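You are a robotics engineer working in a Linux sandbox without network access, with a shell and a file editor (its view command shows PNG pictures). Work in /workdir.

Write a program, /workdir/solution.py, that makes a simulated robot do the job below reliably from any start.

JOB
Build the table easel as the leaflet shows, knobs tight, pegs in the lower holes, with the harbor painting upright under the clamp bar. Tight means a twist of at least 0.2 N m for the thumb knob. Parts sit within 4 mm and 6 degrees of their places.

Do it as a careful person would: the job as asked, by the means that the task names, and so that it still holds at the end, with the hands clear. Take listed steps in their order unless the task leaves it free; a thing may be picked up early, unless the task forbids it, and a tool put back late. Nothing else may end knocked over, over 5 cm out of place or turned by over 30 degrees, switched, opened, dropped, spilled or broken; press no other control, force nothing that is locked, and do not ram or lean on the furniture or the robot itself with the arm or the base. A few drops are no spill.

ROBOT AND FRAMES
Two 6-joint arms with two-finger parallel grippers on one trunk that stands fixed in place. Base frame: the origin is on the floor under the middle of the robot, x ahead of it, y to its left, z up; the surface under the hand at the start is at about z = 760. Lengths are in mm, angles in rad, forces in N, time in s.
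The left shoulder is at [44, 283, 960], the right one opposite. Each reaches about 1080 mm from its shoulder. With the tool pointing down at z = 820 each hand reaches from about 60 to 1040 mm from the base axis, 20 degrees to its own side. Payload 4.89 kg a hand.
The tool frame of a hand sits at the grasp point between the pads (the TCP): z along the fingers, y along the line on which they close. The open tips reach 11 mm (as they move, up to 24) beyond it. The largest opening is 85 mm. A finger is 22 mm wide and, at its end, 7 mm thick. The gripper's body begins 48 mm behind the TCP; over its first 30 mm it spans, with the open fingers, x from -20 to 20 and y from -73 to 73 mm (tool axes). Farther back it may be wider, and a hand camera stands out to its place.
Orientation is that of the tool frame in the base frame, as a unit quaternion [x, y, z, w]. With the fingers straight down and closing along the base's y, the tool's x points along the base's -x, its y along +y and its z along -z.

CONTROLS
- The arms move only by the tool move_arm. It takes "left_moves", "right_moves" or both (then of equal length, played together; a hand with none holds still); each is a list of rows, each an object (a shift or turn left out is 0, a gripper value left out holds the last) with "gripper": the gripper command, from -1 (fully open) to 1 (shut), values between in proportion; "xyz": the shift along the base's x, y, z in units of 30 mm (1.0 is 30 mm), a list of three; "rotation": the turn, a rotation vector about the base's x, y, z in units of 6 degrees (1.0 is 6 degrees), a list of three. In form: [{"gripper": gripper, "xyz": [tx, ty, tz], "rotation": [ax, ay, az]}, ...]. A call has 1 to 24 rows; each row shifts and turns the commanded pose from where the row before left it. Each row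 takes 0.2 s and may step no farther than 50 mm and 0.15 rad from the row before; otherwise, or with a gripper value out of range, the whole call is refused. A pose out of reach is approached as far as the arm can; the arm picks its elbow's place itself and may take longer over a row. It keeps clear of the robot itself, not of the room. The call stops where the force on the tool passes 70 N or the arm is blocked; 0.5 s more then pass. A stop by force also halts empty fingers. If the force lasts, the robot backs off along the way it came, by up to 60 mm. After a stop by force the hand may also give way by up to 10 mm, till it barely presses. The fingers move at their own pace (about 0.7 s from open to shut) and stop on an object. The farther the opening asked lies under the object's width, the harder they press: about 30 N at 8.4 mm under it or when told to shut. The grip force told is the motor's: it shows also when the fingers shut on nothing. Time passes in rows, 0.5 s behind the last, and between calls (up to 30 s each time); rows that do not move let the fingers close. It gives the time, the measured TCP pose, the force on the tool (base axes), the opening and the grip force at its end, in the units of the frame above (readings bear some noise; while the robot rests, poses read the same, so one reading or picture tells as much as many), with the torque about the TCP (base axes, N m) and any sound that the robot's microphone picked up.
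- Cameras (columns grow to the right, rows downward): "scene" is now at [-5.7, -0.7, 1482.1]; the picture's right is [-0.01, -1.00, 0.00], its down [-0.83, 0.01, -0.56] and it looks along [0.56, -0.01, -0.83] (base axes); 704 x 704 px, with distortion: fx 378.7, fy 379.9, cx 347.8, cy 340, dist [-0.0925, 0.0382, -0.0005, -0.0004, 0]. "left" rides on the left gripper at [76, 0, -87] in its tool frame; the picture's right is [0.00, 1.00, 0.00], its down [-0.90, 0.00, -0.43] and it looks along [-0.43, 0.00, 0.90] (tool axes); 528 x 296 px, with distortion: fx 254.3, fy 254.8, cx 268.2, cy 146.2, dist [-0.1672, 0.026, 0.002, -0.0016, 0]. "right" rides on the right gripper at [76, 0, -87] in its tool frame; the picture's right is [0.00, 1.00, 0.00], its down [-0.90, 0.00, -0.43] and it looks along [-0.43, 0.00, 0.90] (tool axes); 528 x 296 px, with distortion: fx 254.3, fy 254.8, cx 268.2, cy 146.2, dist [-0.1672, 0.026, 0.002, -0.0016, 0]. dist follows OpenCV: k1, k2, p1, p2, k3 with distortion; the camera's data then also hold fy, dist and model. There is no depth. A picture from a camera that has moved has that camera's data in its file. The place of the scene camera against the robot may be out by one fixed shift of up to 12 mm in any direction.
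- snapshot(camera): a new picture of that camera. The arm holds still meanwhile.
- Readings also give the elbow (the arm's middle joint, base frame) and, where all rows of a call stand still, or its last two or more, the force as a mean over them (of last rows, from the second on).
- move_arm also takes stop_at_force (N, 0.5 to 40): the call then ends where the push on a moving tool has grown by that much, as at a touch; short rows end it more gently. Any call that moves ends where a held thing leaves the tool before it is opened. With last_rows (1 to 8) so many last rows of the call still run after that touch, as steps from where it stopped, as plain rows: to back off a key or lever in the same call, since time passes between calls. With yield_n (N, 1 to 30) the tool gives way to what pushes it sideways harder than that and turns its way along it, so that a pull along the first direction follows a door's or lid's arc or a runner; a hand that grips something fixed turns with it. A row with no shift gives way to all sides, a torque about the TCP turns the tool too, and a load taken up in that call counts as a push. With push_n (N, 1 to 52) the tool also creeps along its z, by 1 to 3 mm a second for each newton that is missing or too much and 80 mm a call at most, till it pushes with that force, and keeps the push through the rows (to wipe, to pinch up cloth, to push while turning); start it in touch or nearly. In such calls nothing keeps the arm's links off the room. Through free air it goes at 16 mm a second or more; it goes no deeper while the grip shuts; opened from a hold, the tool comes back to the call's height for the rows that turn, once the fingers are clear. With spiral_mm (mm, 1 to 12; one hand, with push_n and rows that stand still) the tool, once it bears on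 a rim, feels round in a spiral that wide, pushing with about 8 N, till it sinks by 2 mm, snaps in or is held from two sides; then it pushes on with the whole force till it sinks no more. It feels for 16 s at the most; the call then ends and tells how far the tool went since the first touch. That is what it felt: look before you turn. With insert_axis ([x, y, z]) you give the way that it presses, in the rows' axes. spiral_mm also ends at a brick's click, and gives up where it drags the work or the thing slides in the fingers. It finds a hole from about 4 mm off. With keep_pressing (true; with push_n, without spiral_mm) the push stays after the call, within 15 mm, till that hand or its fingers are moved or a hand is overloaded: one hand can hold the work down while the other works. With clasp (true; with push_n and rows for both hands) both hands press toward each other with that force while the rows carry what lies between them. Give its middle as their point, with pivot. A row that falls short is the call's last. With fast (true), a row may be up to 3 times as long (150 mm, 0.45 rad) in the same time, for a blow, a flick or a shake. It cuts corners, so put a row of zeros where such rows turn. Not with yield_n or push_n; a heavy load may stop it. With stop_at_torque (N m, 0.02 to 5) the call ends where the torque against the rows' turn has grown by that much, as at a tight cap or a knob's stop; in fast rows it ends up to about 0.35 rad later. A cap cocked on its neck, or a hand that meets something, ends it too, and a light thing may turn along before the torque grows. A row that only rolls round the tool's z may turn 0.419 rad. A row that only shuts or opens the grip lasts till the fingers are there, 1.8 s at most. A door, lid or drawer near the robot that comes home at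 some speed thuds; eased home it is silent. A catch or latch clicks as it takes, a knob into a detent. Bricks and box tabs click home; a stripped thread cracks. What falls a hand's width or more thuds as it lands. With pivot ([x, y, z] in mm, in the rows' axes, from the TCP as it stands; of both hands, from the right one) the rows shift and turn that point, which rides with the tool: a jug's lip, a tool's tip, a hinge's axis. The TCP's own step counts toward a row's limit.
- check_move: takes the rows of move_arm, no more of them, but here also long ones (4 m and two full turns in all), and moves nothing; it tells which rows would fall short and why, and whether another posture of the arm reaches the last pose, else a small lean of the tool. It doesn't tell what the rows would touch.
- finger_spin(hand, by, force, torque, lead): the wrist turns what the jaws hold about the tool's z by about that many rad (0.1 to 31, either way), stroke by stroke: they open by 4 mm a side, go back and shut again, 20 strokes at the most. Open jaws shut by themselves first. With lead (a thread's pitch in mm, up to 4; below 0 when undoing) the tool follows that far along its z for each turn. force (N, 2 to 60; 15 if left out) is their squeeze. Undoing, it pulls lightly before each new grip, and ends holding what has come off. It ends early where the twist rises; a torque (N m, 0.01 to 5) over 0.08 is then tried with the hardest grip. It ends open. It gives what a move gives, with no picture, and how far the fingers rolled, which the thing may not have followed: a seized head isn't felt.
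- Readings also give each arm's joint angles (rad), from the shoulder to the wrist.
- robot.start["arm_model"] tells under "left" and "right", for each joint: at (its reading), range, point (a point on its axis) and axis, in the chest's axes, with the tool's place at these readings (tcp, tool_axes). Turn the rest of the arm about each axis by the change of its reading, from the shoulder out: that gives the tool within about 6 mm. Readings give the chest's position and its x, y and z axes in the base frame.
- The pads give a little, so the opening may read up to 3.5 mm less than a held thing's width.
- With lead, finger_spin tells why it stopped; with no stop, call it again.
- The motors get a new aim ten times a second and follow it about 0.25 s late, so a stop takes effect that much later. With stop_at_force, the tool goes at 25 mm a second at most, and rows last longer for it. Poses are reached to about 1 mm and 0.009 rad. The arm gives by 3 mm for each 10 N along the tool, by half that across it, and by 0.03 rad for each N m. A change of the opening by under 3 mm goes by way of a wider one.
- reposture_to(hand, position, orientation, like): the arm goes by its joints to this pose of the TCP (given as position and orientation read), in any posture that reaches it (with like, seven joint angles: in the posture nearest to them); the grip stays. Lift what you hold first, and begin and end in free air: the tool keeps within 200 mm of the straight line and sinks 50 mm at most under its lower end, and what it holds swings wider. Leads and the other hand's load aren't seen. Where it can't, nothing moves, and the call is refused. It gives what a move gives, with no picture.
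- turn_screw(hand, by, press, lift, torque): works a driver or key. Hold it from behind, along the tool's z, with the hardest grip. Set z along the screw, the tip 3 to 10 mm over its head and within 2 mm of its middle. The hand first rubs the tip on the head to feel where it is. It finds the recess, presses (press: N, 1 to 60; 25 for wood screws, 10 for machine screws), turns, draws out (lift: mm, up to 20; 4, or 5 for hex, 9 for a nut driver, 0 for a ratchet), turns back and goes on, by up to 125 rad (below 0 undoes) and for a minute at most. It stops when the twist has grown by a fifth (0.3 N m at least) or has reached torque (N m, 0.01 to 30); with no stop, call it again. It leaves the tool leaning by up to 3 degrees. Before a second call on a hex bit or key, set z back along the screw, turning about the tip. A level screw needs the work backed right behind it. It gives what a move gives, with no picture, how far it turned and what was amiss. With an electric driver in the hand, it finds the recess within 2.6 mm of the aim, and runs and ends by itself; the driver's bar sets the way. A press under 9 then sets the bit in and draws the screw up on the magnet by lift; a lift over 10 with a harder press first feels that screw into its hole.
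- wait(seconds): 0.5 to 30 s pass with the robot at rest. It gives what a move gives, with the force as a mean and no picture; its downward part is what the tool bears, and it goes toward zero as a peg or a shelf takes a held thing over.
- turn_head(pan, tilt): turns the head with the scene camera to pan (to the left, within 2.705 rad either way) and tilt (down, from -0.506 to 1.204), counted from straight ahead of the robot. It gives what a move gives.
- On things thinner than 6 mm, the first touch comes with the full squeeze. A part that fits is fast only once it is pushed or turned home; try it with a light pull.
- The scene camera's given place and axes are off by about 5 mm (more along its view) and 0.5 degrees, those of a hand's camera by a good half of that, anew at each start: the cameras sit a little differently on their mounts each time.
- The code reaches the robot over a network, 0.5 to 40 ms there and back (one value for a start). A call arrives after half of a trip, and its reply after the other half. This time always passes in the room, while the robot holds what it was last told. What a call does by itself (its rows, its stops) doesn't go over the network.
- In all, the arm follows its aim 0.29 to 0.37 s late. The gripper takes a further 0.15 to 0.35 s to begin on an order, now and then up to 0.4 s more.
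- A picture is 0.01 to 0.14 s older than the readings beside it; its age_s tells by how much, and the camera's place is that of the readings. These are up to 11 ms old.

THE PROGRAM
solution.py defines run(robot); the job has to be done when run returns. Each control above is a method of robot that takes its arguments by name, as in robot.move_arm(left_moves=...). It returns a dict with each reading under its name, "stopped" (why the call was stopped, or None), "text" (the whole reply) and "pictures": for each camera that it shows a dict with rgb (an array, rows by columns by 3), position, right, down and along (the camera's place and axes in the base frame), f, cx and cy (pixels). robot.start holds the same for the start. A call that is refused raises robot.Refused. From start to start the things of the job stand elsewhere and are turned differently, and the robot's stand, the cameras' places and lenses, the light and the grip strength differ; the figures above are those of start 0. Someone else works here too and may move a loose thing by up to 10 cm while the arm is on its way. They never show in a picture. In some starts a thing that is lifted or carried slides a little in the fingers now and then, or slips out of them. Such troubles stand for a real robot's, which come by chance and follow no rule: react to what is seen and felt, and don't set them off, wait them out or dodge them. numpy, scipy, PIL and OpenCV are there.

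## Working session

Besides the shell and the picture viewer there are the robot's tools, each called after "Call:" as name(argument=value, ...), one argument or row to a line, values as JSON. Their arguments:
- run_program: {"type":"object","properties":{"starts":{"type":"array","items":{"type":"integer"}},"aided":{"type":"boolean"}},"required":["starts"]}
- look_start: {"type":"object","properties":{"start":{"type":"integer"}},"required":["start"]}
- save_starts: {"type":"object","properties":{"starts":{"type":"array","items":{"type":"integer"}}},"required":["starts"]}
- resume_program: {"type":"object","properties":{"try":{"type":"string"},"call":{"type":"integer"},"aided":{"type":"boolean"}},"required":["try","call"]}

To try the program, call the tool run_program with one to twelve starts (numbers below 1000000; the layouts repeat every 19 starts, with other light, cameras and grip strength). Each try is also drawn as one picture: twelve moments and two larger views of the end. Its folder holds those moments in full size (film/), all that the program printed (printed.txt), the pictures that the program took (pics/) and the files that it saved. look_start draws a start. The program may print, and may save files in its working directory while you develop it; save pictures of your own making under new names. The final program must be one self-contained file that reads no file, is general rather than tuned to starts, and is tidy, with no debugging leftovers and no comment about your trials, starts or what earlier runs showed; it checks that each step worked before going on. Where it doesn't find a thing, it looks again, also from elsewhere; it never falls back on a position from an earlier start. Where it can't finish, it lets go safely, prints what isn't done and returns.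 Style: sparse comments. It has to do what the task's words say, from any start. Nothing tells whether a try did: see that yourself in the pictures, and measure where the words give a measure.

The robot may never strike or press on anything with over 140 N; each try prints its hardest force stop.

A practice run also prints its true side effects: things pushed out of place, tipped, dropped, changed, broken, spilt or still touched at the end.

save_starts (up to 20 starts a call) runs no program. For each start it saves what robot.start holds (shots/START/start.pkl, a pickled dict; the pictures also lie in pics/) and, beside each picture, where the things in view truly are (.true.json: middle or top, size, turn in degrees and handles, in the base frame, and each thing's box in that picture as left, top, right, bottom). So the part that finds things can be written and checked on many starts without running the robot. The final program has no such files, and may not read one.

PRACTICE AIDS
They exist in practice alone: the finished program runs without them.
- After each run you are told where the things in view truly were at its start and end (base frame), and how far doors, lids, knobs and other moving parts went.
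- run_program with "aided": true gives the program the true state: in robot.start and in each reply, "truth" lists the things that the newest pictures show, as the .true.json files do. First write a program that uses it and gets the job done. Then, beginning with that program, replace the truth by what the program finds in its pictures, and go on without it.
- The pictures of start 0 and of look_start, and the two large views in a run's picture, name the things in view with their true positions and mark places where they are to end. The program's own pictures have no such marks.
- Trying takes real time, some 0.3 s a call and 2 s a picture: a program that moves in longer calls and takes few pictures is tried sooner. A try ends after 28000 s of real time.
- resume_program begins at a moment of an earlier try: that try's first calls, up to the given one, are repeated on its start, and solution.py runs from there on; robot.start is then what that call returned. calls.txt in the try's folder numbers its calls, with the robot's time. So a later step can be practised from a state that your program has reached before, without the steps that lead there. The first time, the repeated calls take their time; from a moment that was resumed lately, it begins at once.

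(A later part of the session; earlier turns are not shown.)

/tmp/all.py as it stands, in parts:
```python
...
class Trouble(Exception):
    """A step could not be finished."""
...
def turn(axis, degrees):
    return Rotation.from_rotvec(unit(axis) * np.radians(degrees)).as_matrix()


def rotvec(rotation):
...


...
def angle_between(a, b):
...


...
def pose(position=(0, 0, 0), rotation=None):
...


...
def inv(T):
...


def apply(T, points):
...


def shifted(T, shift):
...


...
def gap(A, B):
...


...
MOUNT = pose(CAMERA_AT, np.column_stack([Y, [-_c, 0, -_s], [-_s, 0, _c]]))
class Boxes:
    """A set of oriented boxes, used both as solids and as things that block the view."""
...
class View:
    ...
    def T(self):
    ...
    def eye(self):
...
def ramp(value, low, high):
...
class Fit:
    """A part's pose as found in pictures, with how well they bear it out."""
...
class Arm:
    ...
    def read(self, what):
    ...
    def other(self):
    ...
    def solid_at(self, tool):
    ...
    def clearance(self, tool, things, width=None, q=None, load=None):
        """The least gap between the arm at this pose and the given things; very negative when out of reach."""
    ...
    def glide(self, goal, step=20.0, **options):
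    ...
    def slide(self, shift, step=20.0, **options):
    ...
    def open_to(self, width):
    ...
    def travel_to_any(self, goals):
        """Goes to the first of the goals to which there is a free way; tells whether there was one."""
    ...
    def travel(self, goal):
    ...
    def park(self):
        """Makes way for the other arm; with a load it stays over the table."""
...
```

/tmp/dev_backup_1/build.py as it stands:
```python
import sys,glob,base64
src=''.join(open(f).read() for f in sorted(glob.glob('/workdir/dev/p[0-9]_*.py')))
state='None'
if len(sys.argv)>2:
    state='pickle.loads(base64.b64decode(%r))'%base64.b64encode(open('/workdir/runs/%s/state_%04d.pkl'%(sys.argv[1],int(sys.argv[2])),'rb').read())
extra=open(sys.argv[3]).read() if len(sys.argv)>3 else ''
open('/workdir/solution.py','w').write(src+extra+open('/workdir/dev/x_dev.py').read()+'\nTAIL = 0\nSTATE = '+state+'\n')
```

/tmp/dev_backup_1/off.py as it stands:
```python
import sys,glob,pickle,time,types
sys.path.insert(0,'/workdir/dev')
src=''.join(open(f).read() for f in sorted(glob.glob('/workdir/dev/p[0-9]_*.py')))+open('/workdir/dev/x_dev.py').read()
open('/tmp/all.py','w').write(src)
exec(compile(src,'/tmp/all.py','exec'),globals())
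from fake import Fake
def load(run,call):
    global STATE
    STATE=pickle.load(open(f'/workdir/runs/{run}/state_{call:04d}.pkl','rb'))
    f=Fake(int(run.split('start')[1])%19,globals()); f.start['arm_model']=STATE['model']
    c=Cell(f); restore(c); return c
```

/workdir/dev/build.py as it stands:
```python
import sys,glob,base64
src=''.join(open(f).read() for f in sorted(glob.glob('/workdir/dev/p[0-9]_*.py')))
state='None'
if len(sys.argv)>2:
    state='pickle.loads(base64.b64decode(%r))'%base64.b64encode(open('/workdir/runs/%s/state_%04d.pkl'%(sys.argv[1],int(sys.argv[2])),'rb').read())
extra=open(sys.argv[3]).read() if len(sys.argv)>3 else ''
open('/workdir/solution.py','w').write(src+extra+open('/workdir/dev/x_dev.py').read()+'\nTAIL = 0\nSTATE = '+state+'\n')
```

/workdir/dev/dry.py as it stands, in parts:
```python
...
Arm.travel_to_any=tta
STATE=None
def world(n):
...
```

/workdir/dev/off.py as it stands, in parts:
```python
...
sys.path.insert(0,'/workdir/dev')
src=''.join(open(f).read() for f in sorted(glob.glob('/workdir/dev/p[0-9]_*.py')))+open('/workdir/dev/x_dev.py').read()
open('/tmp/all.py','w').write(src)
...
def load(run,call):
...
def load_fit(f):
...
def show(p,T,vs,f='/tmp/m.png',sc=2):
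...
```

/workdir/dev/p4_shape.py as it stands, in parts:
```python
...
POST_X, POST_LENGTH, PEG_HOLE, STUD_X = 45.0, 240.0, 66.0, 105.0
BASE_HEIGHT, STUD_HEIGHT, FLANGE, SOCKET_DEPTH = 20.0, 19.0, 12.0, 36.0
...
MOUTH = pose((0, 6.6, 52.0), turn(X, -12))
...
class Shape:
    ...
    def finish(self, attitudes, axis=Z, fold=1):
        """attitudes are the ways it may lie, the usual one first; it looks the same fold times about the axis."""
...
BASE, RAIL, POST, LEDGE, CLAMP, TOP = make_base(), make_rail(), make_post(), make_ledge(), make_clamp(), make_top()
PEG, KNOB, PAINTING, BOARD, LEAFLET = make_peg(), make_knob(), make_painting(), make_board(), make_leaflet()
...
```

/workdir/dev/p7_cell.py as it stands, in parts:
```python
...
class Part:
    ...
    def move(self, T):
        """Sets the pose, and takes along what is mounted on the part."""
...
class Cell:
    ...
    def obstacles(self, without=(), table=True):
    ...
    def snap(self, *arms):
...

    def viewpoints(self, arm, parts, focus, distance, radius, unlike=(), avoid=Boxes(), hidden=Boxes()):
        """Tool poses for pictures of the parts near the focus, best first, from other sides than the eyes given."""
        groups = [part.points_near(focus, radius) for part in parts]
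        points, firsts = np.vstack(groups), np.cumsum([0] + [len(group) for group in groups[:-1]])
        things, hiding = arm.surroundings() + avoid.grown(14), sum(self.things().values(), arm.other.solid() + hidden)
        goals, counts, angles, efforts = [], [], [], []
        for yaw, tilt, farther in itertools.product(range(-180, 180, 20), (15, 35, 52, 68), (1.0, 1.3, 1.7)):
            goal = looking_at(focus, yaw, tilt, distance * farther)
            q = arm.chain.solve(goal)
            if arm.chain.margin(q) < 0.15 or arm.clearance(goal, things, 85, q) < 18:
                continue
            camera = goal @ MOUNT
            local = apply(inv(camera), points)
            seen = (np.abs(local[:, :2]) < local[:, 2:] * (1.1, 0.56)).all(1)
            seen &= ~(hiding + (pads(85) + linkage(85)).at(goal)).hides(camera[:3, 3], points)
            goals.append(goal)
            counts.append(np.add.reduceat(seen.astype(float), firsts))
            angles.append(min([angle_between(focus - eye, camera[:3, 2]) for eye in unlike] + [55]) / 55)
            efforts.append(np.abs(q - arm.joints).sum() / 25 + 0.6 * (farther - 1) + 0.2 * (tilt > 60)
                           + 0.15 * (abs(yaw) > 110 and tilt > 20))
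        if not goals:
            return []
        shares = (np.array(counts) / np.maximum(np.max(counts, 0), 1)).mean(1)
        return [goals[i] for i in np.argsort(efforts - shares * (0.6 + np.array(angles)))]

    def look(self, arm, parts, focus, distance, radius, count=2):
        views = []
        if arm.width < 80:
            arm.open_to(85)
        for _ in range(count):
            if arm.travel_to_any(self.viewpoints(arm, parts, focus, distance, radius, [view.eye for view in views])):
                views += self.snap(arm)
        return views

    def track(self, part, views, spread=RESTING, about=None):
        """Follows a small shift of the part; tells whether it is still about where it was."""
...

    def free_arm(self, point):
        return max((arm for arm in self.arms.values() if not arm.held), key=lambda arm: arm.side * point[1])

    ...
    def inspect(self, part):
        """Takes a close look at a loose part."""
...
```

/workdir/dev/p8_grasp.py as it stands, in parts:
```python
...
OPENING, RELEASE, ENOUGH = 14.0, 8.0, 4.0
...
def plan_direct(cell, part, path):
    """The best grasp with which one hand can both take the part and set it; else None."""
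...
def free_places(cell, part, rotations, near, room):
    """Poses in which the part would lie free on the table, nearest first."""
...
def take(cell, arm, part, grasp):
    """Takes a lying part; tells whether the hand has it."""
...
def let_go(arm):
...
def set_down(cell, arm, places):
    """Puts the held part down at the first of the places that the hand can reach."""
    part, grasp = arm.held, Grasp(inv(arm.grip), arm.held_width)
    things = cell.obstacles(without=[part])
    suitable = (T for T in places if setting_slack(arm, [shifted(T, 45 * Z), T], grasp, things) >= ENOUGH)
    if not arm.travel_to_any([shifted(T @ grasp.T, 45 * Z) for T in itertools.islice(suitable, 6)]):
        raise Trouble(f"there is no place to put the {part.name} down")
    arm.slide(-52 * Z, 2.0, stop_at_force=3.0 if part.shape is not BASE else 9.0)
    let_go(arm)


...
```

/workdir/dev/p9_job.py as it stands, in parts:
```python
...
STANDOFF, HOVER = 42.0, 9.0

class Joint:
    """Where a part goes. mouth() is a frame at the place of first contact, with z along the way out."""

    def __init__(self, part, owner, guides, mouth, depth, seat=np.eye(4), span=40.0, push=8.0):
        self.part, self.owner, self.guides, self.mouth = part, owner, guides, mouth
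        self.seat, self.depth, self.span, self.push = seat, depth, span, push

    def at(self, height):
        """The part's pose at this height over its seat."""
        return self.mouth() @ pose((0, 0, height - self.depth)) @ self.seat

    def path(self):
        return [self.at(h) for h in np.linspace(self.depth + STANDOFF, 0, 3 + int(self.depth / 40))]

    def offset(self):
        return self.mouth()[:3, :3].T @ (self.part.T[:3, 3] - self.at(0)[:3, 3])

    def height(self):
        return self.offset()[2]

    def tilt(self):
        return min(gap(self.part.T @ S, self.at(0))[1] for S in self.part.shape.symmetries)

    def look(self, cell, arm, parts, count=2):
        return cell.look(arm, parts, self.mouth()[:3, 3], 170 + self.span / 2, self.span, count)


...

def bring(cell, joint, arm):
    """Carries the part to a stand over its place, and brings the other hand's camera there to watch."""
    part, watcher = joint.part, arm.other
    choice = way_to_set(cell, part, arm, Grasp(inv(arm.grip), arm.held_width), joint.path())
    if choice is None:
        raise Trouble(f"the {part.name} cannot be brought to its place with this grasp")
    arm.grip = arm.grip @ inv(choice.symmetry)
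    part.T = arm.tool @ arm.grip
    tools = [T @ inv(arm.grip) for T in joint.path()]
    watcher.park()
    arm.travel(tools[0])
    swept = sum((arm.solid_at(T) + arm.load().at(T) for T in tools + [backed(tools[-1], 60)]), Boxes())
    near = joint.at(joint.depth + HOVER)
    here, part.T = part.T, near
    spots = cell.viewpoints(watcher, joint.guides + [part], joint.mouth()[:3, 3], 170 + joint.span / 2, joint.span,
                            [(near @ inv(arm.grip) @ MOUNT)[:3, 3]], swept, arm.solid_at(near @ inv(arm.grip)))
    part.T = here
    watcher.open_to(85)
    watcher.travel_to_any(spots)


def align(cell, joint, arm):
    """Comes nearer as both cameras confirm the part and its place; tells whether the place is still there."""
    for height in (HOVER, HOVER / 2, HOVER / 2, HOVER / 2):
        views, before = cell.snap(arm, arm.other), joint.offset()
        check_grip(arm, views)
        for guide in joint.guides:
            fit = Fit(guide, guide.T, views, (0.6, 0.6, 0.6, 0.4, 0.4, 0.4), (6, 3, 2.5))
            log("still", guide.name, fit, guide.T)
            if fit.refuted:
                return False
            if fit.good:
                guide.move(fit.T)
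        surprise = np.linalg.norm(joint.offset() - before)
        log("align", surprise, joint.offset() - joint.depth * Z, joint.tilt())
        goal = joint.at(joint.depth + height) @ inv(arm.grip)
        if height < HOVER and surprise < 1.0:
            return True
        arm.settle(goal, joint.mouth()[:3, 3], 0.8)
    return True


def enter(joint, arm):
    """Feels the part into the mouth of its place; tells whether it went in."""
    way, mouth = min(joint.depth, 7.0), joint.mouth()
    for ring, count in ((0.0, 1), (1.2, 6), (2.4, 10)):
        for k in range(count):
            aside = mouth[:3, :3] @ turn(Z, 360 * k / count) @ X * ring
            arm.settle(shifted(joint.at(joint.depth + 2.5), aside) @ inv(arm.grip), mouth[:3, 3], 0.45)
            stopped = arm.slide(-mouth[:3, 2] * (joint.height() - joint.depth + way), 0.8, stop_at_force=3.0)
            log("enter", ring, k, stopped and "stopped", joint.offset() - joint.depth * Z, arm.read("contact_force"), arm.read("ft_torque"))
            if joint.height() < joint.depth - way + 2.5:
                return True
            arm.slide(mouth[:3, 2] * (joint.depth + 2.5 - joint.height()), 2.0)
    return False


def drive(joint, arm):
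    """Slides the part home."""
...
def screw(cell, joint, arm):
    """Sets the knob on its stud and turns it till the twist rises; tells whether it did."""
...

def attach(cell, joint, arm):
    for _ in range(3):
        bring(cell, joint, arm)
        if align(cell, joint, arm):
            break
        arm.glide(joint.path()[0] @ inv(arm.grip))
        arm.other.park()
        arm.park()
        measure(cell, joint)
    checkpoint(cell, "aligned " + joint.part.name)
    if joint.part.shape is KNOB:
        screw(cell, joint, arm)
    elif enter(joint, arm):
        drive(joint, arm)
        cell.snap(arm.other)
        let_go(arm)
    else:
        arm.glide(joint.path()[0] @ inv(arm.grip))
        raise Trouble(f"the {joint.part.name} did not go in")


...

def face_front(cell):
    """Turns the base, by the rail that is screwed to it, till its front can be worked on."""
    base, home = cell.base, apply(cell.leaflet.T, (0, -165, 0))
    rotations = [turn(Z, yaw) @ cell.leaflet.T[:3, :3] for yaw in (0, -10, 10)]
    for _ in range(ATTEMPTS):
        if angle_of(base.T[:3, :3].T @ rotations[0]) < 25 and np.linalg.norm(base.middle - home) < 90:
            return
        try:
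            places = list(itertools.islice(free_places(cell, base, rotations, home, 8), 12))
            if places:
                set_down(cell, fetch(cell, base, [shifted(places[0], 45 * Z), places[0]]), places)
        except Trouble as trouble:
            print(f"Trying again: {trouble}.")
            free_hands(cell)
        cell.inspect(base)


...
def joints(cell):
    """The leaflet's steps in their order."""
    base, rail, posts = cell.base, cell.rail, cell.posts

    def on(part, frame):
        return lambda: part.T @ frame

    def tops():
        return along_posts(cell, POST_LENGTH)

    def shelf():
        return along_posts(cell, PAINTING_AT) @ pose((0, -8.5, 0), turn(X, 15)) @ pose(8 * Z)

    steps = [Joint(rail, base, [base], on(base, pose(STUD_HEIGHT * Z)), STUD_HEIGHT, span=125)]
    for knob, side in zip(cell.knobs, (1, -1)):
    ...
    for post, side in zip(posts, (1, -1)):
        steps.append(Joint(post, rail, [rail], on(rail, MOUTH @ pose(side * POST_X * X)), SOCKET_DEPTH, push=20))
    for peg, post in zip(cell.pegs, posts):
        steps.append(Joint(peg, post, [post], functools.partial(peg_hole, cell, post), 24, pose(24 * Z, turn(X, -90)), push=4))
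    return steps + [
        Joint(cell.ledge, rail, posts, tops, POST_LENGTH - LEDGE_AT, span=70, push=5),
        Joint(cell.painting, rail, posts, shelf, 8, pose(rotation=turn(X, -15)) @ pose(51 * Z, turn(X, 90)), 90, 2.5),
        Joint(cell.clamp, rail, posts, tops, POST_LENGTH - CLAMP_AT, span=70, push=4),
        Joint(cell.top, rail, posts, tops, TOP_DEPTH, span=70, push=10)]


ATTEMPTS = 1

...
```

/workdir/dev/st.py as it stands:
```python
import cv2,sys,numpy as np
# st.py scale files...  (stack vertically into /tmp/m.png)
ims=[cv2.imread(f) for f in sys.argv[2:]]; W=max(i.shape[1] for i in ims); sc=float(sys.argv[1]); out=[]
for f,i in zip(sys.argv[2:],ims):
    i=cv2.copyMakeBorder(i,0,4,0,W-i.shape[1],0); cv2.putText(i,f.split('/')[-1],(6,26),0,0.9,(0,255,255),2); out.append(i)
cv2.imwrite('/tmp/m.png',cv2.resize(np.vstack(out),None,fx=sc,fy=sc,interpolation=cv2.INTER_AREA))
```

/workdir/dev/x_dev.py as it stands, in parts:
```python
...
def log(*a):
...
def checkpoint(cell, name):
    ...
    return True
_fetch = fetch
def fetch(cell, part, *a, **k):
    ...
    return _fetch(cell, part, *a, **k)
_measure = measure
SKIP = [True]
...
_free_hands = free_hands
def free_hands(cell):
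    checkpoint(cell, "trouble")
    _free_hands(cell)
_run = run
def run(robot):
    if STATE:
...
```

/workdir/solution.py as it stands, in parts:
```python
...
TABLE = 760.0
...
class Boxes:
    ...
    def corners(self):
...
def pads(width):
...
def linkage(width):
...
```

```bash
cd /workdir; cat runs/006_start0/printed.txt | cut -c1-170 | head -90; cat dev/fake.py
```

```text
[90 215s] == checkpoint socket rail
[97 229s] track socket rail sup 0.66 weak 0.63 len 2233 d=[-0.4 -0.3 -0.7] r=[-0.5  0.  -0.2]
[97 229s] plan socket rail left 4.81 0.00 [[ 0.   -0.21 -0.98]
 [ 0.    6.12 49.72]] False
[102 241s] track socket rail sup 0.59 weak 0.54 len 1273 d=[ 0.1 -1.5  0.2] r=[-1.8 -0.  -0. ]
[108 249s] descent None [1.15 0.13]
[111 253s] shut 30.10 30 [ 0.5 -0.2 -1.1]
[114 257s] == checkpoint held socket rail
[121 274s] track base sup 0.73 weak 0.71 len 2253 d=[ 0.4  0.1 -0.3] r=[ 0.2  0.  -0.1]
[127 289s] grip socket rail sup 0.51 weak 0.45 len 1722 d=[0.7 1.3 1.8] r=[ 0.7 -0.5  0. ]
[127 289s] still base sup 0.54 weak 0.50 len 2023 d=[0.3 0.1 0.1] r=[ 0. -0. -0.]
[127 289s] align 1.80 0.95 17.47
[135 298s] grip socket rail sup 0.47 weak 0.42 len 1793 d=[-0.1 -0.3 -0.1] r=[-0.1  0.1  0.1]
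[135 298s] still base sup 0.55 weak 0.51 len 1947 d=[ 0.3 -0.  -0.1] r=[-0.2 -0.   0. ]
[135 298s] align 1.04 0.19 6.56
[143 306s] grip socket rail sup 0.48 weak 0.42 len 1807 d=[ 0.1 -0.  -0.2] r=[ 0.1  0.  -0.1]
[143 306s] still base sup 0.55 weak 0.51 len 1945 d=[0.3 0.  0. ] r=[-0.1 -0.  -0. ]
[143 306s] align 1.09 0.29 6.53
[151 314s] grip socket rail sup 0.47 weak 0.42 len 1773 d=[0.  0.1 0.2] r=[-0. -0. -0.]
[151 314s] still base sup 0.54 weak 0.50 len 1959 d=[ 0.3  0.1 -0. ] r=[-0.1 -0.  -0. ]
[151 314s] align 0.79 0.42 7.51
[162 331s] enter 0.00 0 None -6.23 [-0.1  0.3 -1.1] [-0.01  0.    0.04]
[163 333s] slide None 4.17 [-0.4  0.5 -1.7] [ 0.    0.02 -0.02]
[164 335s] home stopped in row 10 (left hand): the force on the tool changed by as much as was asked; the commanded pose now lies on the row's line, as far along as the t
[170 340s] track socket rail sup 0.32 weak 0.15 len 374 d=[-393.4  -14.7   18.7] r=[-0.8  5.1 -5.4]
[170 340s] result [ 0.5 -0.4  0.9] r=[ 0.2 -0.2  0. ]
[171 342s] == checkpoint knob
[182 370s] identify knob sup 0.60 weak 0.55 len 553 d=[ 0.4 -0.6  0. ] r=[-4.4 -0.8  2.7]
[182 370s] plan knob right 5.60 0.00 [[ 0.    0.   -1.  ]
 [ 0.    0.   32.99]] False
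[187 382s] track knob sup 0.60 weak 0.55 len 113 d=[-0.1  0.1  0. ] r=[ 0. -0.  0.]
[197 396s] descent None [2.18 0.31]
[203 404s] shut 26.80 26 [ 0.3  0.4 -0.2]
[206 408s] == checkpoint held knob
[215 427s] track base sup 0.59 weak 0.45 len 2044 d=[-0.6 -0.3 -0. ] r=[-0.2  0.2  0.1]
[220 435s] grip knob sup 0.27 weak 0.23 len 252 d=[ 0.6 -2.7  0.8] r=[-7.3 -0.1  0. ]
[220 435s] still base sup 0.53 weak 0.31 len 2165 d=[ 0.5  0.4 -0. ] r=[ 0.4  0.1 -0.1]
[220 435s] align 2.89 0.26 13.64
[228 443s] grip knob sup 0.28 weak 0.22 len 245 d=[ 0.4 -1.4  0.6] r=[-3.3  0.   0. ]
[228 443s] still base sup 0.52 weak 0.31 len 2123 d=[0.3 0.6 0.1] r=[ 0.3 -0.  -0.1]
[228 443s] align 0.34 0.23 6.84
[234 453s] touch stopped in row 12 (right hand): the force on the tool changed by as much as was asked; the commanded pose now lies on the row's line, as far along as the
[239 514s] time: 514.7
left_position: [418.6, 419.5, 1011.2]
left_orientation: [0.001, 1.0, 0.001, 0.0]
left_contact_force: [0.9, -0.2, 0.0]
left_mean force: [-0.23, 0.15, 0.07]
left_ft_torque: [0.05, 0.02, -0.03]
left_width: 85.1
left_gripper_force: 0.0
left_joint angles: [-0.38, -0.347, 0.0, 2.192, 1.847, 1.573, -0.382]
left_elbow: [-71.8, 355.9, 1357.9]
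right_position: [677.4, -104.7, 829.4]
right_orientation: [-0.362, 0.932, -0.006, 0.0]
right_contact_force: [0.2, 0.1, -0.5]
right_mean force: [-0.04, 0.16, -0.08]
right_ft_torque: [0.02, 0.03, 0.02]
right_width: 40.4
right_gripper_force: 0.0
right_joint angles: [0.281, 0.656, 0.0, 1.525, 2.183, 1.583, -0.459]
right_elbow: [305.2, -341.2, 1298.4]
chest position: [-0.1, 0.1, 960.0]
chest axes: [[1.0, 0.0, 0.0], [0.0, 1.0, 0.0], [0.0, 0.0, 1.0]]
head pan, tilt: [0.002, 0.799]
fingers rolled: 12.008
strokes: 6
[240 560s] time: 560.4
left_position: [418.6, 419.5, 1011.2]
left_orientation: [0.001, 1.0, 0.001, 0.0]
left_contact_force: [-1.2, 0.0, 0.3]
left_mean force: [-0.05, -0.07, 0.07]
left_ft_torque: [0.0, -0.01, 0.02]
left_width: 85.1
left_gripper_force: 0.1
left_joint angles: [-0.38, -0.347, 0.0, 2.192, 1.847, 1.573, -0.382]
left_elbow: [-71.8, 355.9, 1357.9]
right_position: [677.3, -105.3, 827.8]
right_orientation: [0.792, 0.61, -0.005, 0.004]
right_contact_force: [0.2, -0.4, 1.1]
right_mean force: [0.33, -0.11, 0.1]
right_ft_torque: [0.03, 0.01, -0.02]
right_width: 39.6
right_gripper_force: 0.1
right_joint angles: [0.281, 0.661, 0.0, 1.522, 2.176, 1.581, 2.11]
right_elbow: [308.1, -343.1, 1294.7]
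chest position: [-0.1, 0.1, 960.0]
chest axes: [[1.0, 0.0, 0.0], [0.0, 1.0, 0.0], [0.0, 0.0, 1.0]]
head pan, tilt: [0.002, 0.799]
fingers rolled: 12.008
strokes: 5
import pickle,numpy as np,sys,copy
from scipy.spatial.transform import Rotation
class Fake:
    class Refused(Exception): pass
    def __init__(s,n,ns):
        s.start=pickle.load(open(f'/workdir/shots/{n}/start.pkl','rb')); s.r=dict(s.start); s.ns=ns; s.rows=0
        s.ch={h:ns['Chain'](s.start['arm_model'][h],np.array(s.start['chest position'])) for h in('left','right')}
    def move_arm(s,left_moves=None,right_moves=None,**k):
        s.r=dict(s.r)
        for h,rows in(('left',left_moves),('right',right_moves)):
            for row in rows or []:
                s.rows+=1
                d=np.array(row.get('xyz',[0,0,0]))*30; w=np.radians(np.array(row.get('rotation',[0,0,0]))*6)
                assert np.linalg.norm(d)<=50 and np.linalg.norm(w)<=.15
                p=np.array(s.r[h+'_position'])+d; R=Rotation.from_rotvec(w)*Rotation.from_quat(s.r[h+'_orientation'])
                s.r[h+'_position']=p; s.r[h+'_orientation']=R.as_quat()
                q=s.ch[h].solve(s.ns['pose'](p,R.as_matrix())); s.r[h+'_joint angles']=np.insert(q,2,0)
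                if 'gripper' in row: s.r[h+'_width']=max(0,42.5-43.2*row['gripper'])
        return s.r
    def __getattr__(s,n): return lambda **k: s.r
if __name__=='__main__':
    ns={}; exec(open('/workdir/solution.py').read(),ns); f=Fake(int(sys.argv[1]),ns); ns['run'](f); print(f.rows)
```

```bash
cd /workdir; cat > /tmp/a.py <<'E'
exec(open('/workdir/dev/off.py').read())
c=load('011_start0',504)
print(c.robot.start['arm_model']['left']['range'])
for n,side in ((401,1),(410,1),(494,-1),(503,-1),(512,1),(543,1),(547,1),(552,1)):
    f=glob.glob(f'runs/011_start0/fit_{n:04d}_[ts]*_[34].pkl')[0]
    p,vs,args=load_fit(f)
    seat=c.rail.T@MOUTH@pose((side*POST_X,0,-SOCKET_DEPTH))
    print(n,[v.cam for v in vs])
    for h in (0,6,12,20):
        fit=Fit(p,seat@pose(h*Z),vs,(1.5,1.5,3,.3,.3,.5),(6,3,2.5),pose(SOCKET_DEPTH*Z))
        D=inv(seat)@fit.T
        print('   ',h,'sup %.2f weak %.2f merit %.0f len %d'%(fit.support,fit.weakest,fit.merit,fit.length),D[:3,3],np.degrees(rotvec(D[:3,:3])), 'hole',apply(D,(0,-7,PEG_HOLE))-(0,-7,PEG_HOLE))
        if h==0 and n==512: show(p,fit.T,vs,'/tmp/m1.png')
        if h==0 and n==552: show(p,fit.T,vs,'/tmp/m2.png')
E
OMP_NUM_THREADS=1 python /tmp/a.py; python dev/st.py 0.9 /tmp/m1.png /tmp/m2.png
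```

```text
[[-2.96706, 2.96706], [-1.65806, 1.95477], [0.0, 0.0], [0.03491, 2.86234], [-1.15192, 4.76475], [-2.96706, 2.96706], [-3.05433, 3.05433]]
401 ['left', 'right']
    0 sup 0.79 weak 0.73 merit 454 len 828 [ 0.16  0.44 -1.35] [-0.54  0.09 -0.57] hole [ 0.19  1.07 -1.29]
    6 sup 0.72 weak 0.30 merit 339 len 828 [0.23 0.23 6.31] [-0.62  0.06 -0.6 ] hole [0.24 0.95 6.38]
    12 sup 0.71 weak 0.28 merit 322 len 830 [ 0.22  0.4  12.61] [-0.59  0.07 -0.58] hole [ 0.23  1.08 12.68]
    20 sup 0.74 weak 0.48 merit 384 len 836 [ 0.23  0.51 20.59] [-0.57  0.07 -0.59] hole [ 0.24  1.17 20.65]
410 ['right', 'right']
    0 sup 0.78 weak 0.76 merit 470 len 820 [ 1.11 -0.4  -0.02] [-0.73  0.01 -1.21] hole [0.98 0.44 0.06]
    6 sup 0.79 weak 0.76 merit 473 len 820 [ 1.11 -0.43  0.03] [-0.74  0.01 -1.21] hole [0.98 0.42 0.12]
    12 sup 0.66 weak 0.32 merit 283 len 825 [ 1.15 -0.37 13.47] [-0.77 -0.   -1.31] hole [ 1.    0.53 13.56]
    20 sup 0.71 weak 0.54 merit 365 len 831 [ 1.14 -0.19 21.94] [-0.75  0.   -1.28] hole [ 1.    0.68 22.03]
494 ['left', 'right']
    0 sup 0.80 weak 0.76 merit 454 len 815 [-0.17  0.19 -1.65] [-0.57  0.17 -0.45] hole [-0.02  0.85 -1.58]
    6 sup 0.73 weak 0.27 merit 352 len 833 [-0.05  0.18  6.93] [-0.6   0.15 -0.49] hole [0.06 0.86 7.  ]
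    12 sup 0.73 weak 0.30 merit 344 len 818 [-0.1   0.25 12.75] [-0.6   0.16 -0.47] hole [ 0.03  0.94 12.81]
    20 sup 0.75 weak 0.49 merit 392 len 838 [-0.07  0.39 20.44] [-0.58  0.15 -0.47] hole [ 0.06  1.05 20.5 ]
503 ['left', 'left']
    0 sup 0.64 weak 0.49 merit 318 len 828 [ 0.26 -0.62 -1.35] [-0.78 -0.03 -0.61] hole [ 0.16  0.28 -1.26]
    6 sup 0.57 weak 0.30 merit 221 len 854 [ 0.3  -0.76  8.33] [-0.9  -0.01 -0.55] hole [0.22 0.28 8.43]
    12 sup 0.57 weak 0.30 merit 224 len 856 [ 0.35 -0.74  8.76] [-0.89 -0.04 -0.56] hole [0.24 0.29 8.86]
    20 sup 0.57 weak 0.44 merit 243 len 861 [ 0.26 -0.51 20.68] [-0.85 -0.02 -0.66] hole [ 0.16  0.47 20.78]
512 ['right', 'right']
    0 sup 0.78 weak 0.73 merit 278 len 485 [ 0.76  0.26 -0.79] [-0.5   0.08 -0.34] hole [ 0.81  0.84 -0.73]
    6 sup 0.67 weak 0.29 merit 172 len 483 [0.72 0.19 6.61] [-0.56  0.11 -0.35] hole [0.81 0.83 6.68]
    12 sup 0.67 weak 0.27 merit 167 len 486 [ 0.63  0.3  12.07] [-0.53  0.13 -0.43] hole [ 0.73  0.91 12.14]
    20 sup 0.71 weak 0.54 merit 215 len 487 [ 0.64  0.45 21.05] [-0.51  0.11 -0.51] hole [ 0.71  1.04 21.11]
543 ['right', 'left']
    0 sup 0.74 weak 0.67 merit 189 len 386 [ 1.52  0.03 -1.09] [-0.65 -0.29  0.41] hole [ 1.24  0.79 -1.01]
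    6 sup 0.74 weak 0.67 merit 186 len 385 [ 1.39 -0.1  -0.77] [-0.66 -0.31  0.42] hole [ 1.08  0.67 -0.69]
    12 sup 0.70 weak 0.49 merit 136 len 364 [ 1.36  0.13 12.74] [-0.65 -0.3   0.4 ] hole [ 1.06  0.87 12.81]
    20 sup 0.72 weak 0.60 merit 155 len 370 [ 1.21  0.14 19.55] [-0.66 -0.3   0.44] hole [ 0.91  0.9  19.63]
547 ['right', 'left']
    0 sup 0.73 weak 0.63 merit 188 len 397 [ 1.3  -0.07 -0.69] [-0.64 -0.31  0.44] hole [ 1.    0.67 -0.61]
    6 sup 0.67 weak 0.39 merit 137 len 400 [ 0.9  -0.27  7.12] [-0.67 -0.29  0.47] hole [0.62 0.51 7.2 ]
    12 sup 0.68 weak 0.45 merit 134 len 386 [ 0.5  -0.33 12.02] [-0.64 -0.27  0.42] hole [ 0.24  0.41 12.1 ]
    20 sup 0.71 weak 0.59 merit 153 len 375 [ 0.15 -0.4  20.55] [-0.66 -0.25  0.45] hole [-0.09  0.35 20.62]
552 ['right', 'left']
    0 sup 0.73 weak 0.60 merit 183 len 389 [ 0.77 -0.5  -0.59] [-0.68 -0.29  0.49] hole [ 0.49  0.29 -0.51]
    6 sup 0.70 weak 0.51 merit 165 len 400 [ 0.9 -0.3 -0.4] [-0.63 -0.3   0.47] hole [ 0.61  0.43 -0.33]
    12 sup 0.67 weak 0.45 merit 132 len 380 [ 0.83 -0.31  6.5 ] [-0.64 -0.31  0.42] hole [0.52 0.43 6.57]
    20 sup 0.72 weak 0.60 merit 149 len 359 [ 0.16 -0.42 20.15] [-0.65 -0.26  0.48] hole [-0.09  0.34 20.22]
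```

View /tmp/m.png

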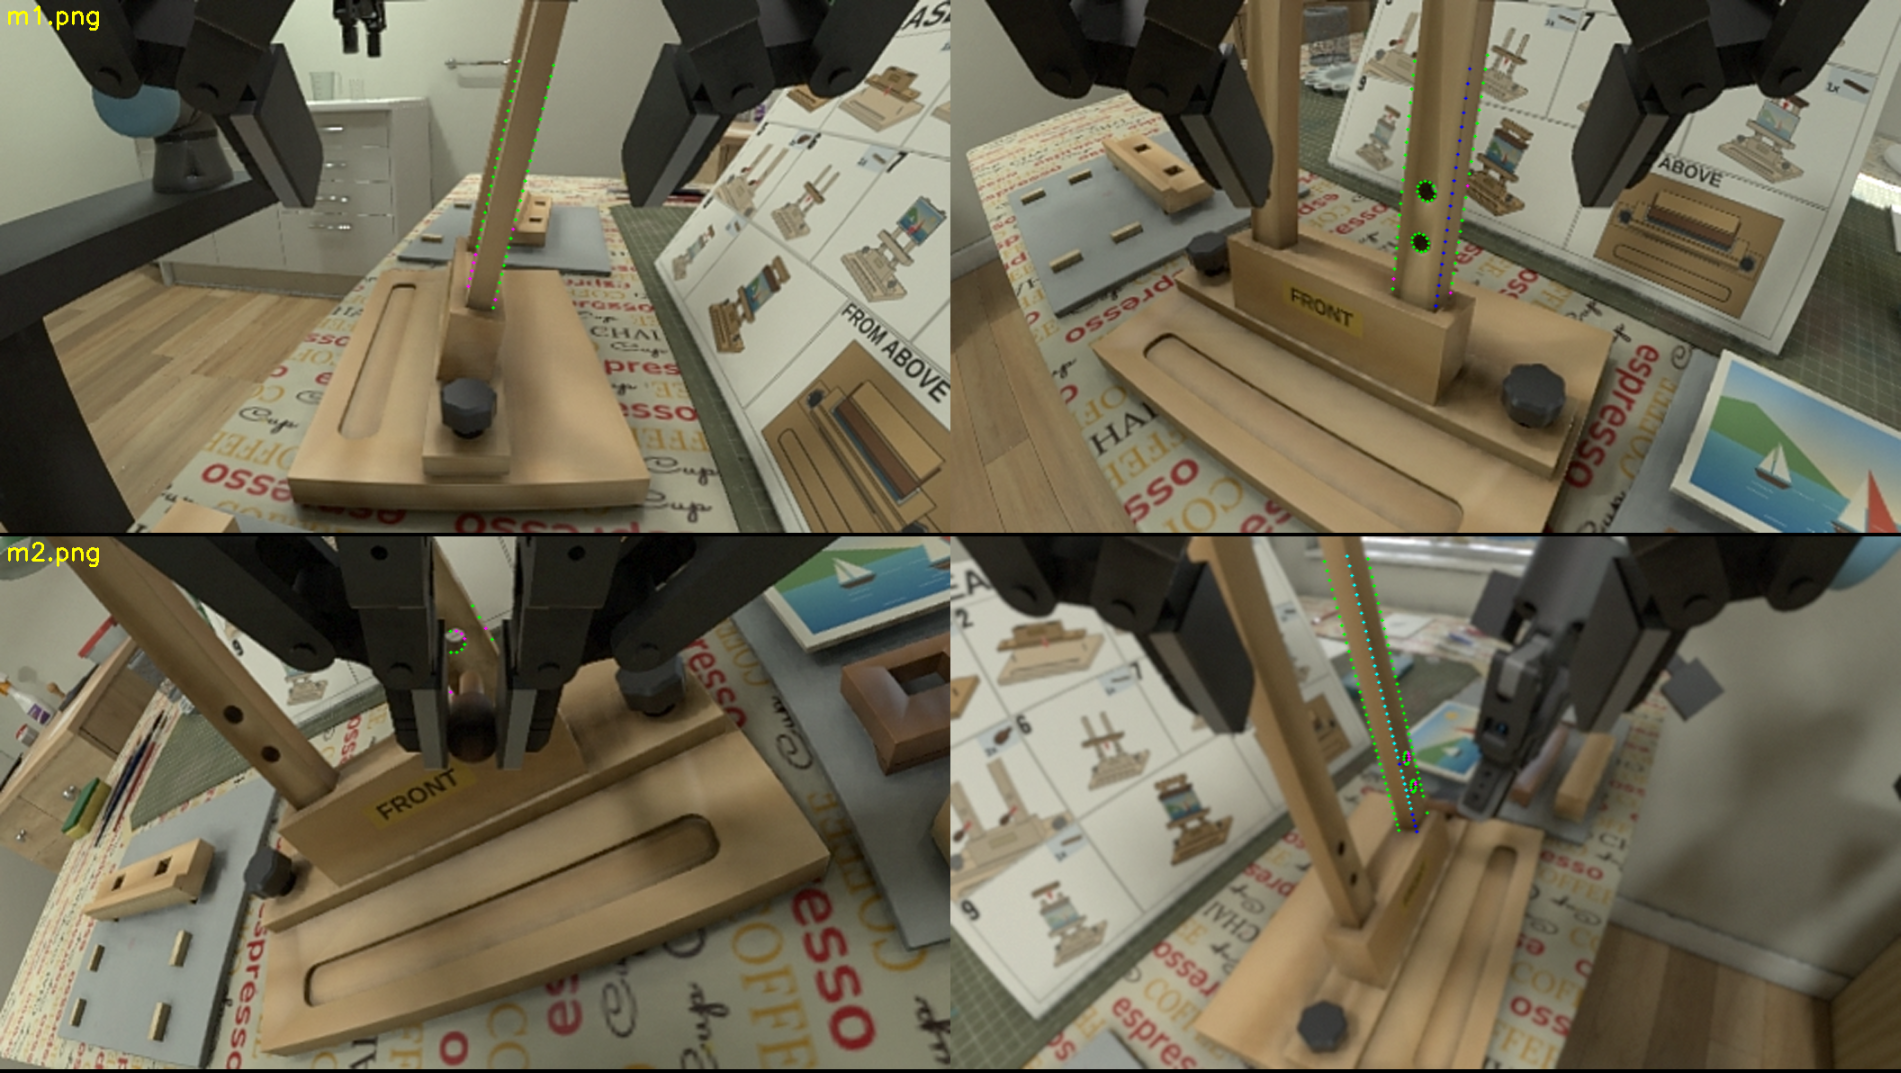

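```bash
cd /workdir; python - <<'E'
import re
def sub(f,a,b,n=1):
    s=open(f).read(); assert s.count(a)>=1,(f,a); open(f,'w').write(s.replace(a,b) if n==0 else s.replace(a,b,n))
f='dev/p7_cell.py'
sub(f,'''    def viewpoints(self, arm, parts, focus, distance, radius, unlike=(), avoid=Boxes(), hidden=Boxes()):
        """Tool poses for pictures of the parts near the focus, best first, from other sides than the eyes given."""
''','''    def viewpoints(self, arm, parts, focus, distance, radius, unlike=(), avoid=Boxes(), hidden=Boxes(), normal=Z):
        """Tool poses for pictures of the parts near the focus, best first, from other sides than the eyes given."""
''')
sub(f,'''0.6 * (farther - 1) + 0.2 * (tilt > 60)
                           + 0.15 * (abs(yaw) > 110 and tilt > 20))''','''0.6 * (farther - 1) + 0.1 * (tilt > 60)
                           + 0.15 * (abs(yaw) > 110 and tilt > 20) + ramp(angle_between(-camera[:3, 2], normal), 58, 100))''')
sub(f,'''    def look(self, arm, parts, focus, distance, radius, count=2):''','''    def look(self, arm, parts, focus, distance, radius, count=2, normal=Z):''')
sub(f,'''            if arm.travel_to_any(self.viewpoints(arm, parts, focus, distance, radius, [view.eye for view in views])):
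''','''            eyes = [view.eye for view in views]
            if arm.travel_to_any(self.viewpoints(arm, parts, focus, distance, radius, eyes, normal=normal)):
''')
f='dev/p9_job.py'
s=open(f).read()
a=s.index('class Joint'); b=s.index('def bring')
s=s[:a]+'''ON_TABLE, MOUNTED, WATCHED = (4, 4, 0.8, 0.1, 0.1, 2), (2, 2, 1.5, 0.3, 0.3, 0.4), (0.6, 0.6, 0.6, 0.1, 0.1, 0.15)


class Joint:
    """Where a part goes. mouth() is a frame at the place of first contact, with z along the way out."""

    def __init__(self, part, owner, guides, mouth, depth, seat=np.eye(4), span=40.0, push=8.0, play=0.4):
        self.part, self.owner, self.guides, self.mouth = part, owner, guides, mouth
        self.seat, self.depth, self.span, self.push, self.play = seat, depth, span, push, play

    def at(self, height):
        """The part's pose at this height over its seat."""
        return self.mouth() @ pose((0, 0, height - self.depth)) @ self.seat

    def path(self):
        return [self.at(h) for h in np.linspace(self.depth + STANDOFF, 0, 3 + int(self.depth / 40))]

    def offset(self):
        return self.mouth()[:3, :3].T @ (self.part.T[:3, 3] - self.at(0)[:3, 3])

    def height(self):
        return self.offset()[2]

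    def tilt(self):
        return min(gap(self.part.T @ S, self.at(0))[1] for S in self.part.shape.symmetries)

    def engaged(self):
        return np.hypot(*self.offset()[:2]) < 4.0 and self.height() < self.depth - 1 and self.tilt() < 9

    def home(self):
        return self.engaged() and abs(self.height()) < 2.6

    def pivot(self, guide):
        """A frame with the guide's axes at the mouth."""
        return pose(apply(inv(guide.T), self.mouth()[:3, 3]))

    def look(self, cell, arm, parts, count=2):
        return cell.look(arm, parts, self.mouth()[:3, 3], 170 + self.span / 2, self.span, count, self.mouth()[:3, 2])


def measure(cell, joint):
    """Takes the exact place of what the part is to be joined to."""
    for _ in range(3):
        arm = cell.free_arm(joint.part.middle)
        arm.other.park()
        views = joint.look(cell, arm, joint.guides)
        base_seen = cell.track(cell.base, views, ON_TABLE)
        if all([base_seen if guide is cell.base else cell.track(guide, views, MOUNTED, joint.pivot(guide))
                for guide in joint.guides]):
            return
        cell.inspect(cell.base)
    raise Trouble(f"the place for the {joint.part.name} is not to be seen")


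'''+s[b:]
s=s.replace('''[(near @ inv(arm.grip) @ MOUNT)[:3, 3]], swept, arm.solid_at(near @ inv(arm.grip)))''','''[(near @ inv(arm.grip) @ MOUNT)[:3, 3]], swept, arm.solid_at(near @ inv(arm.grip)),
                            joint.mouth()[:3, 2])''')
s=s.replace("(0.6, 0.6, 0.6, 0.4, 0.4, 0.4), (6, 3, 2.5))","WATCHED, (6, 3, 2.5), joint.pivot(guide))")
s=s.replace("((0.0, 1), (1.2, 6), (2.4, 10))","((0.0, 1), (0.9, 6), (1.8, 10))")
a=s.index('def attach'); b=s.index('def face_front')
s=s[:a]+'''def finish(cell, joint, arm):
    """Takes a part that has begun to enter the rest of the way, and lets go."""
    if joint.part.shape is KNOB:
        return screw(cell, joint, arm)
    drive(joint, arm)
    cell.snap(arm.other)
    let_go(arm)
    return True


def attach(cell, joint, arm):
    bring(cell, joint, arm)
    aligned = align(cell, joint, arm)
    checkpoint(cell, "aligned " + joint.part.name)
    if aligned and (joint.part.shape is KNOB or enter(joint, arm)):
        return finish(cell, joint, arm)
    arm.glide(joint.path()[0] @ inv(arm.grip), 8.0)
    raise Trouble(f"the {joint.part.name} did not go in" if aligned else "the easel has moved")


def follow_up(cell, joint):
    """Takes hold again of a part that stopped short of its seat, and finishes it."""
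    part = joint.part
    taking = plan_direct(cell, part, [part.T, joint.at(0)])
    if taking is None:
        raise Trouble(f"the {part.name} is stuck out of reach")
    part.T = part.T @ taking.symmetry
    joint.push *= 1.6
    return take(cell, taking.arm, part, taking.grasp) and finish(cell, joint, taking.arm)


def seated(cell, joint):
    """Looks whether the part is in its place; it counts as lost if it is not on the way there either."""
    part, views = joint.part, cell.snap(*cell.arms.values())
    about, spread = inv(joint.at(0)) @ joint.mouth(), (1.5, 1.5, 3, *[joint.play] * 3)
    for again in (False, True):
        if again:
            arm = cell.free_arm(part.middle)
            arm.other.park()
            views = joint.look(cell, arm, [part]) if part.shape is POST else cell.look(
                arm, [part], part.middle, 170 + joint.span / 2, 2 * joint.span)
            cell.track(cell.base, views, ON_TABLE)
        fit = max((Fit(part, joint.at(height), views, spread, (6, 3, 2.5), about)
                   for height in np.arange(0, joint.depth, 5)), key=lambda fit: fit.merit)
        log("seat", part.name, fit, joint.at(0))
        if fit.good:
            part.move(fit.T)
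            log("result", joint.offset(), joint.tilt())
            if joint.home():
                return True
    part.lost = not fit.good
    return False


def mount(cell, joint):
    part = joint.part
    for attempt in range(ATTEMPTS):
        try:
            if cell.holder(part) is None and not part.lost and joint.engaged():
                finished = follow_up(cell, joint)
            else:
                measure(cell, joint)
                finished = attach(cell, joint, cell.holder(part) or fetch(cell, part, joint.path()))
            if seated(cell, joint) and finished:
                part.placed = True
                joint.owner.carried.append(part)
                return
        except Trouble as trouble:
            print(f"Trying again: {trouble}.")
            free_hands(cell, keep=attempt % 2 == 0)
    raise Trouble(f"the {part.name} is not in its place")


'''+s[b:]
s=s.replace("SOCKET_DEPTH, push=20)","SOCKET_DEPTH, push=12)")
s=s.replace("turn(X, -90)), push=4)","turn(X, -90)), push=4, play=2)")
s=s.replace("span=70, push=5)","span=70, push=5, play=1.5)").replace("90, 2.5),","90, 2.5, 2),").replace("span=70, push=4)","span=70, push=4, play=1.5)").replace("span=70, push=10)","span=70, push=10, play=1.5)")
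s=s.replace("ATTEMPTS = 1","ATTEMPTS = 2")
open(f,'w').write(s)
f='dev/p7_cell.py'
sub(f,'''    def free_arm(self, point):''','''    def holder(self, part):
        return next((arm for arm in self.arms.values() if arm.held is part), None)

    def free_arm(self, point):''')
f='dev/p8_grasp.py'
s=open(f).read()
a=s.index('def free_hands')
s=s[:a]+'''def resting_rotations(arm):
    """The ways to lay the held part down, those first in which the hand comes most nearly from above."""
    shape, options = arm.held.shape, []
    for attitude, yaw in itertools.product(shape.attitudes[:shape.stable], range(0, 360, 45)):
        rotations = [turn(Z, yaw) @ attitude @ S[:3, :3] for S in shape.symmetries]
        rotation = min(rotations, key=lambda R: (R @ arm.grip[2, :3])[2])
        tool = rotation @ arm.grip[:3, :3].T
        options.append((tool[2, 2] + 0.2 * tool[0, 0], rotation))
    return [rotation for _, rotation in sorted(options, key=lambda option: option[0])[:6]]


def free_hands(cell, keep=False):
    """Draws the hands back from where they were stopped and, unless told to keep it, puts down what they hold."""
    for arm in cell.arms.values():
        part = arm.held
        if part and not keep:
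            set_down(cell, arm, free_places(cell, part, resting_rotations(arm), part.middle, 14))
        elif not part and arm.clearance(arm.tool, cell.obstacles()) < 16:
            arm.open_to(max(arm.width, arm.held_width + RELEASE))
            arm.slide(-60 * arm.tool[:3, 2], 4.0, stop_at_force=10.0)
'''
s=s.replace("shape.attitudes[:shape.stable]","shape.attitudes[:2]")
open(f,'w').write(s)
f='dev/x_dev.py'
s=open(f).read()
a=s.index('_fetch = fetch'); b=s.index('_measure = measure')
s=s[:a]+s[b:]
s=s.replace('''def free_hands(cell):
    checkpoint(cell, "trouble")
    _free_hands(cell)''','''def free_hands(cell, **k):
    checkpoint(cell, "trouble")
    _free_hands(cell, **k)''')
open(f,'w').write(s)
E
cat > /tmp/a.py <<'E'
exec(open('/workdir/dev/off.py').read())
for call in (352,537):
    c=load('011_start0',call)
    t=time.time()
    for a in c.arms.values():
        if a.held:
            p=a.held
            a.travel(shifted(a.tool,100*Z))
    try: free_hands(c); print(p.name,p.middle,time.time()-t)
    except Trouble as e: print(e,time.time()-t)
E
cd /tmp; OMP_NUM_THREADS=1 python /tmp/a.py
```

```text
[354 0s] == checkpoint trouble
there is no place to put the post down 5.382031202316284
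[539 0s] == checkpoint trouble
peg [ 620.98 -466.69  760.5 ] 0.5692563056945801
```

```bash
cd /workdir; python - <<'E'
def sub(f,a,b,n=1):
    s=open(f).read(); assert s.count(a)>=1,(f,a); open(f,'w').write(s.replace(a,b) if n==0 else s.replace(a,b,n))
f='dev/p8_grasp.py'
sub(f,'''    suitable = (T for T in places if setting_slack''','''    fingers = (pads(arm.width) + linkage(arm.width)).at(grasp.T)
    places = (shifted(T, max(0.0, TABLE + 4.5 - fingers.at(T).corners()[:, 2].min()) * Z) for T in places)
    suitable = (T for T in places if setting_slack''')
sub(f,"arm.slide(-52 * Z, 2.0,","arm.slide(-54 * Z, 2.0,")
sub('dev/dry.py',"-52*Z","-54*Z")
E
cd /tmp; OMP_NUM_THREADS=1 python /tmp/a.py; cd /workdir; python dev/build.py 006_start0 171 2>&1 | tail -1; ls runs/006_start0/*.pkl; grep -n "317" runs/011_start0/solution.py | cut -c1-100 | head -3
```

```text
[354 0s] == checkpoint trouble
post [649.14 493.37 765.49] 1.825014352798462
[539 0s] == checkpoint trouble
peg [ 620.98 -466.69  760.2 ] 0.5036029815673828
runs/006_start0/state_0090.pkl
runs/006_start0/state_0114.pkl
runs/006_start0/state_0171.pkl
runs/006_start0/state_0206.pkl
runs/006_start0/state_0247.pkl
runs/006_start0/state_0283.pkl
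runs/006_start0/state_0317.pkl
runs/006_start0/state_0352.pkl
```

```bash
cd /workdir; python - <<'E'
f='dev/x_dev.py'
s=open(f).read()
s=s.replace('''_run = run
''','''_mount = mount
GO_ON = True
def mount(cell, joint):
    try:
        _mount(cell, joint)
    except Trouble as e:
        if not GO_ON:
            raise
        log("GAVE UP", e)
_run = run
''')
open(f,'w').write(s)
E
sed -i 's/^STATE=None/STATE=None; GO_ON=False/' dev/dry.py
python dev/build.py 006_start0 317
```

```text
(no output)
```

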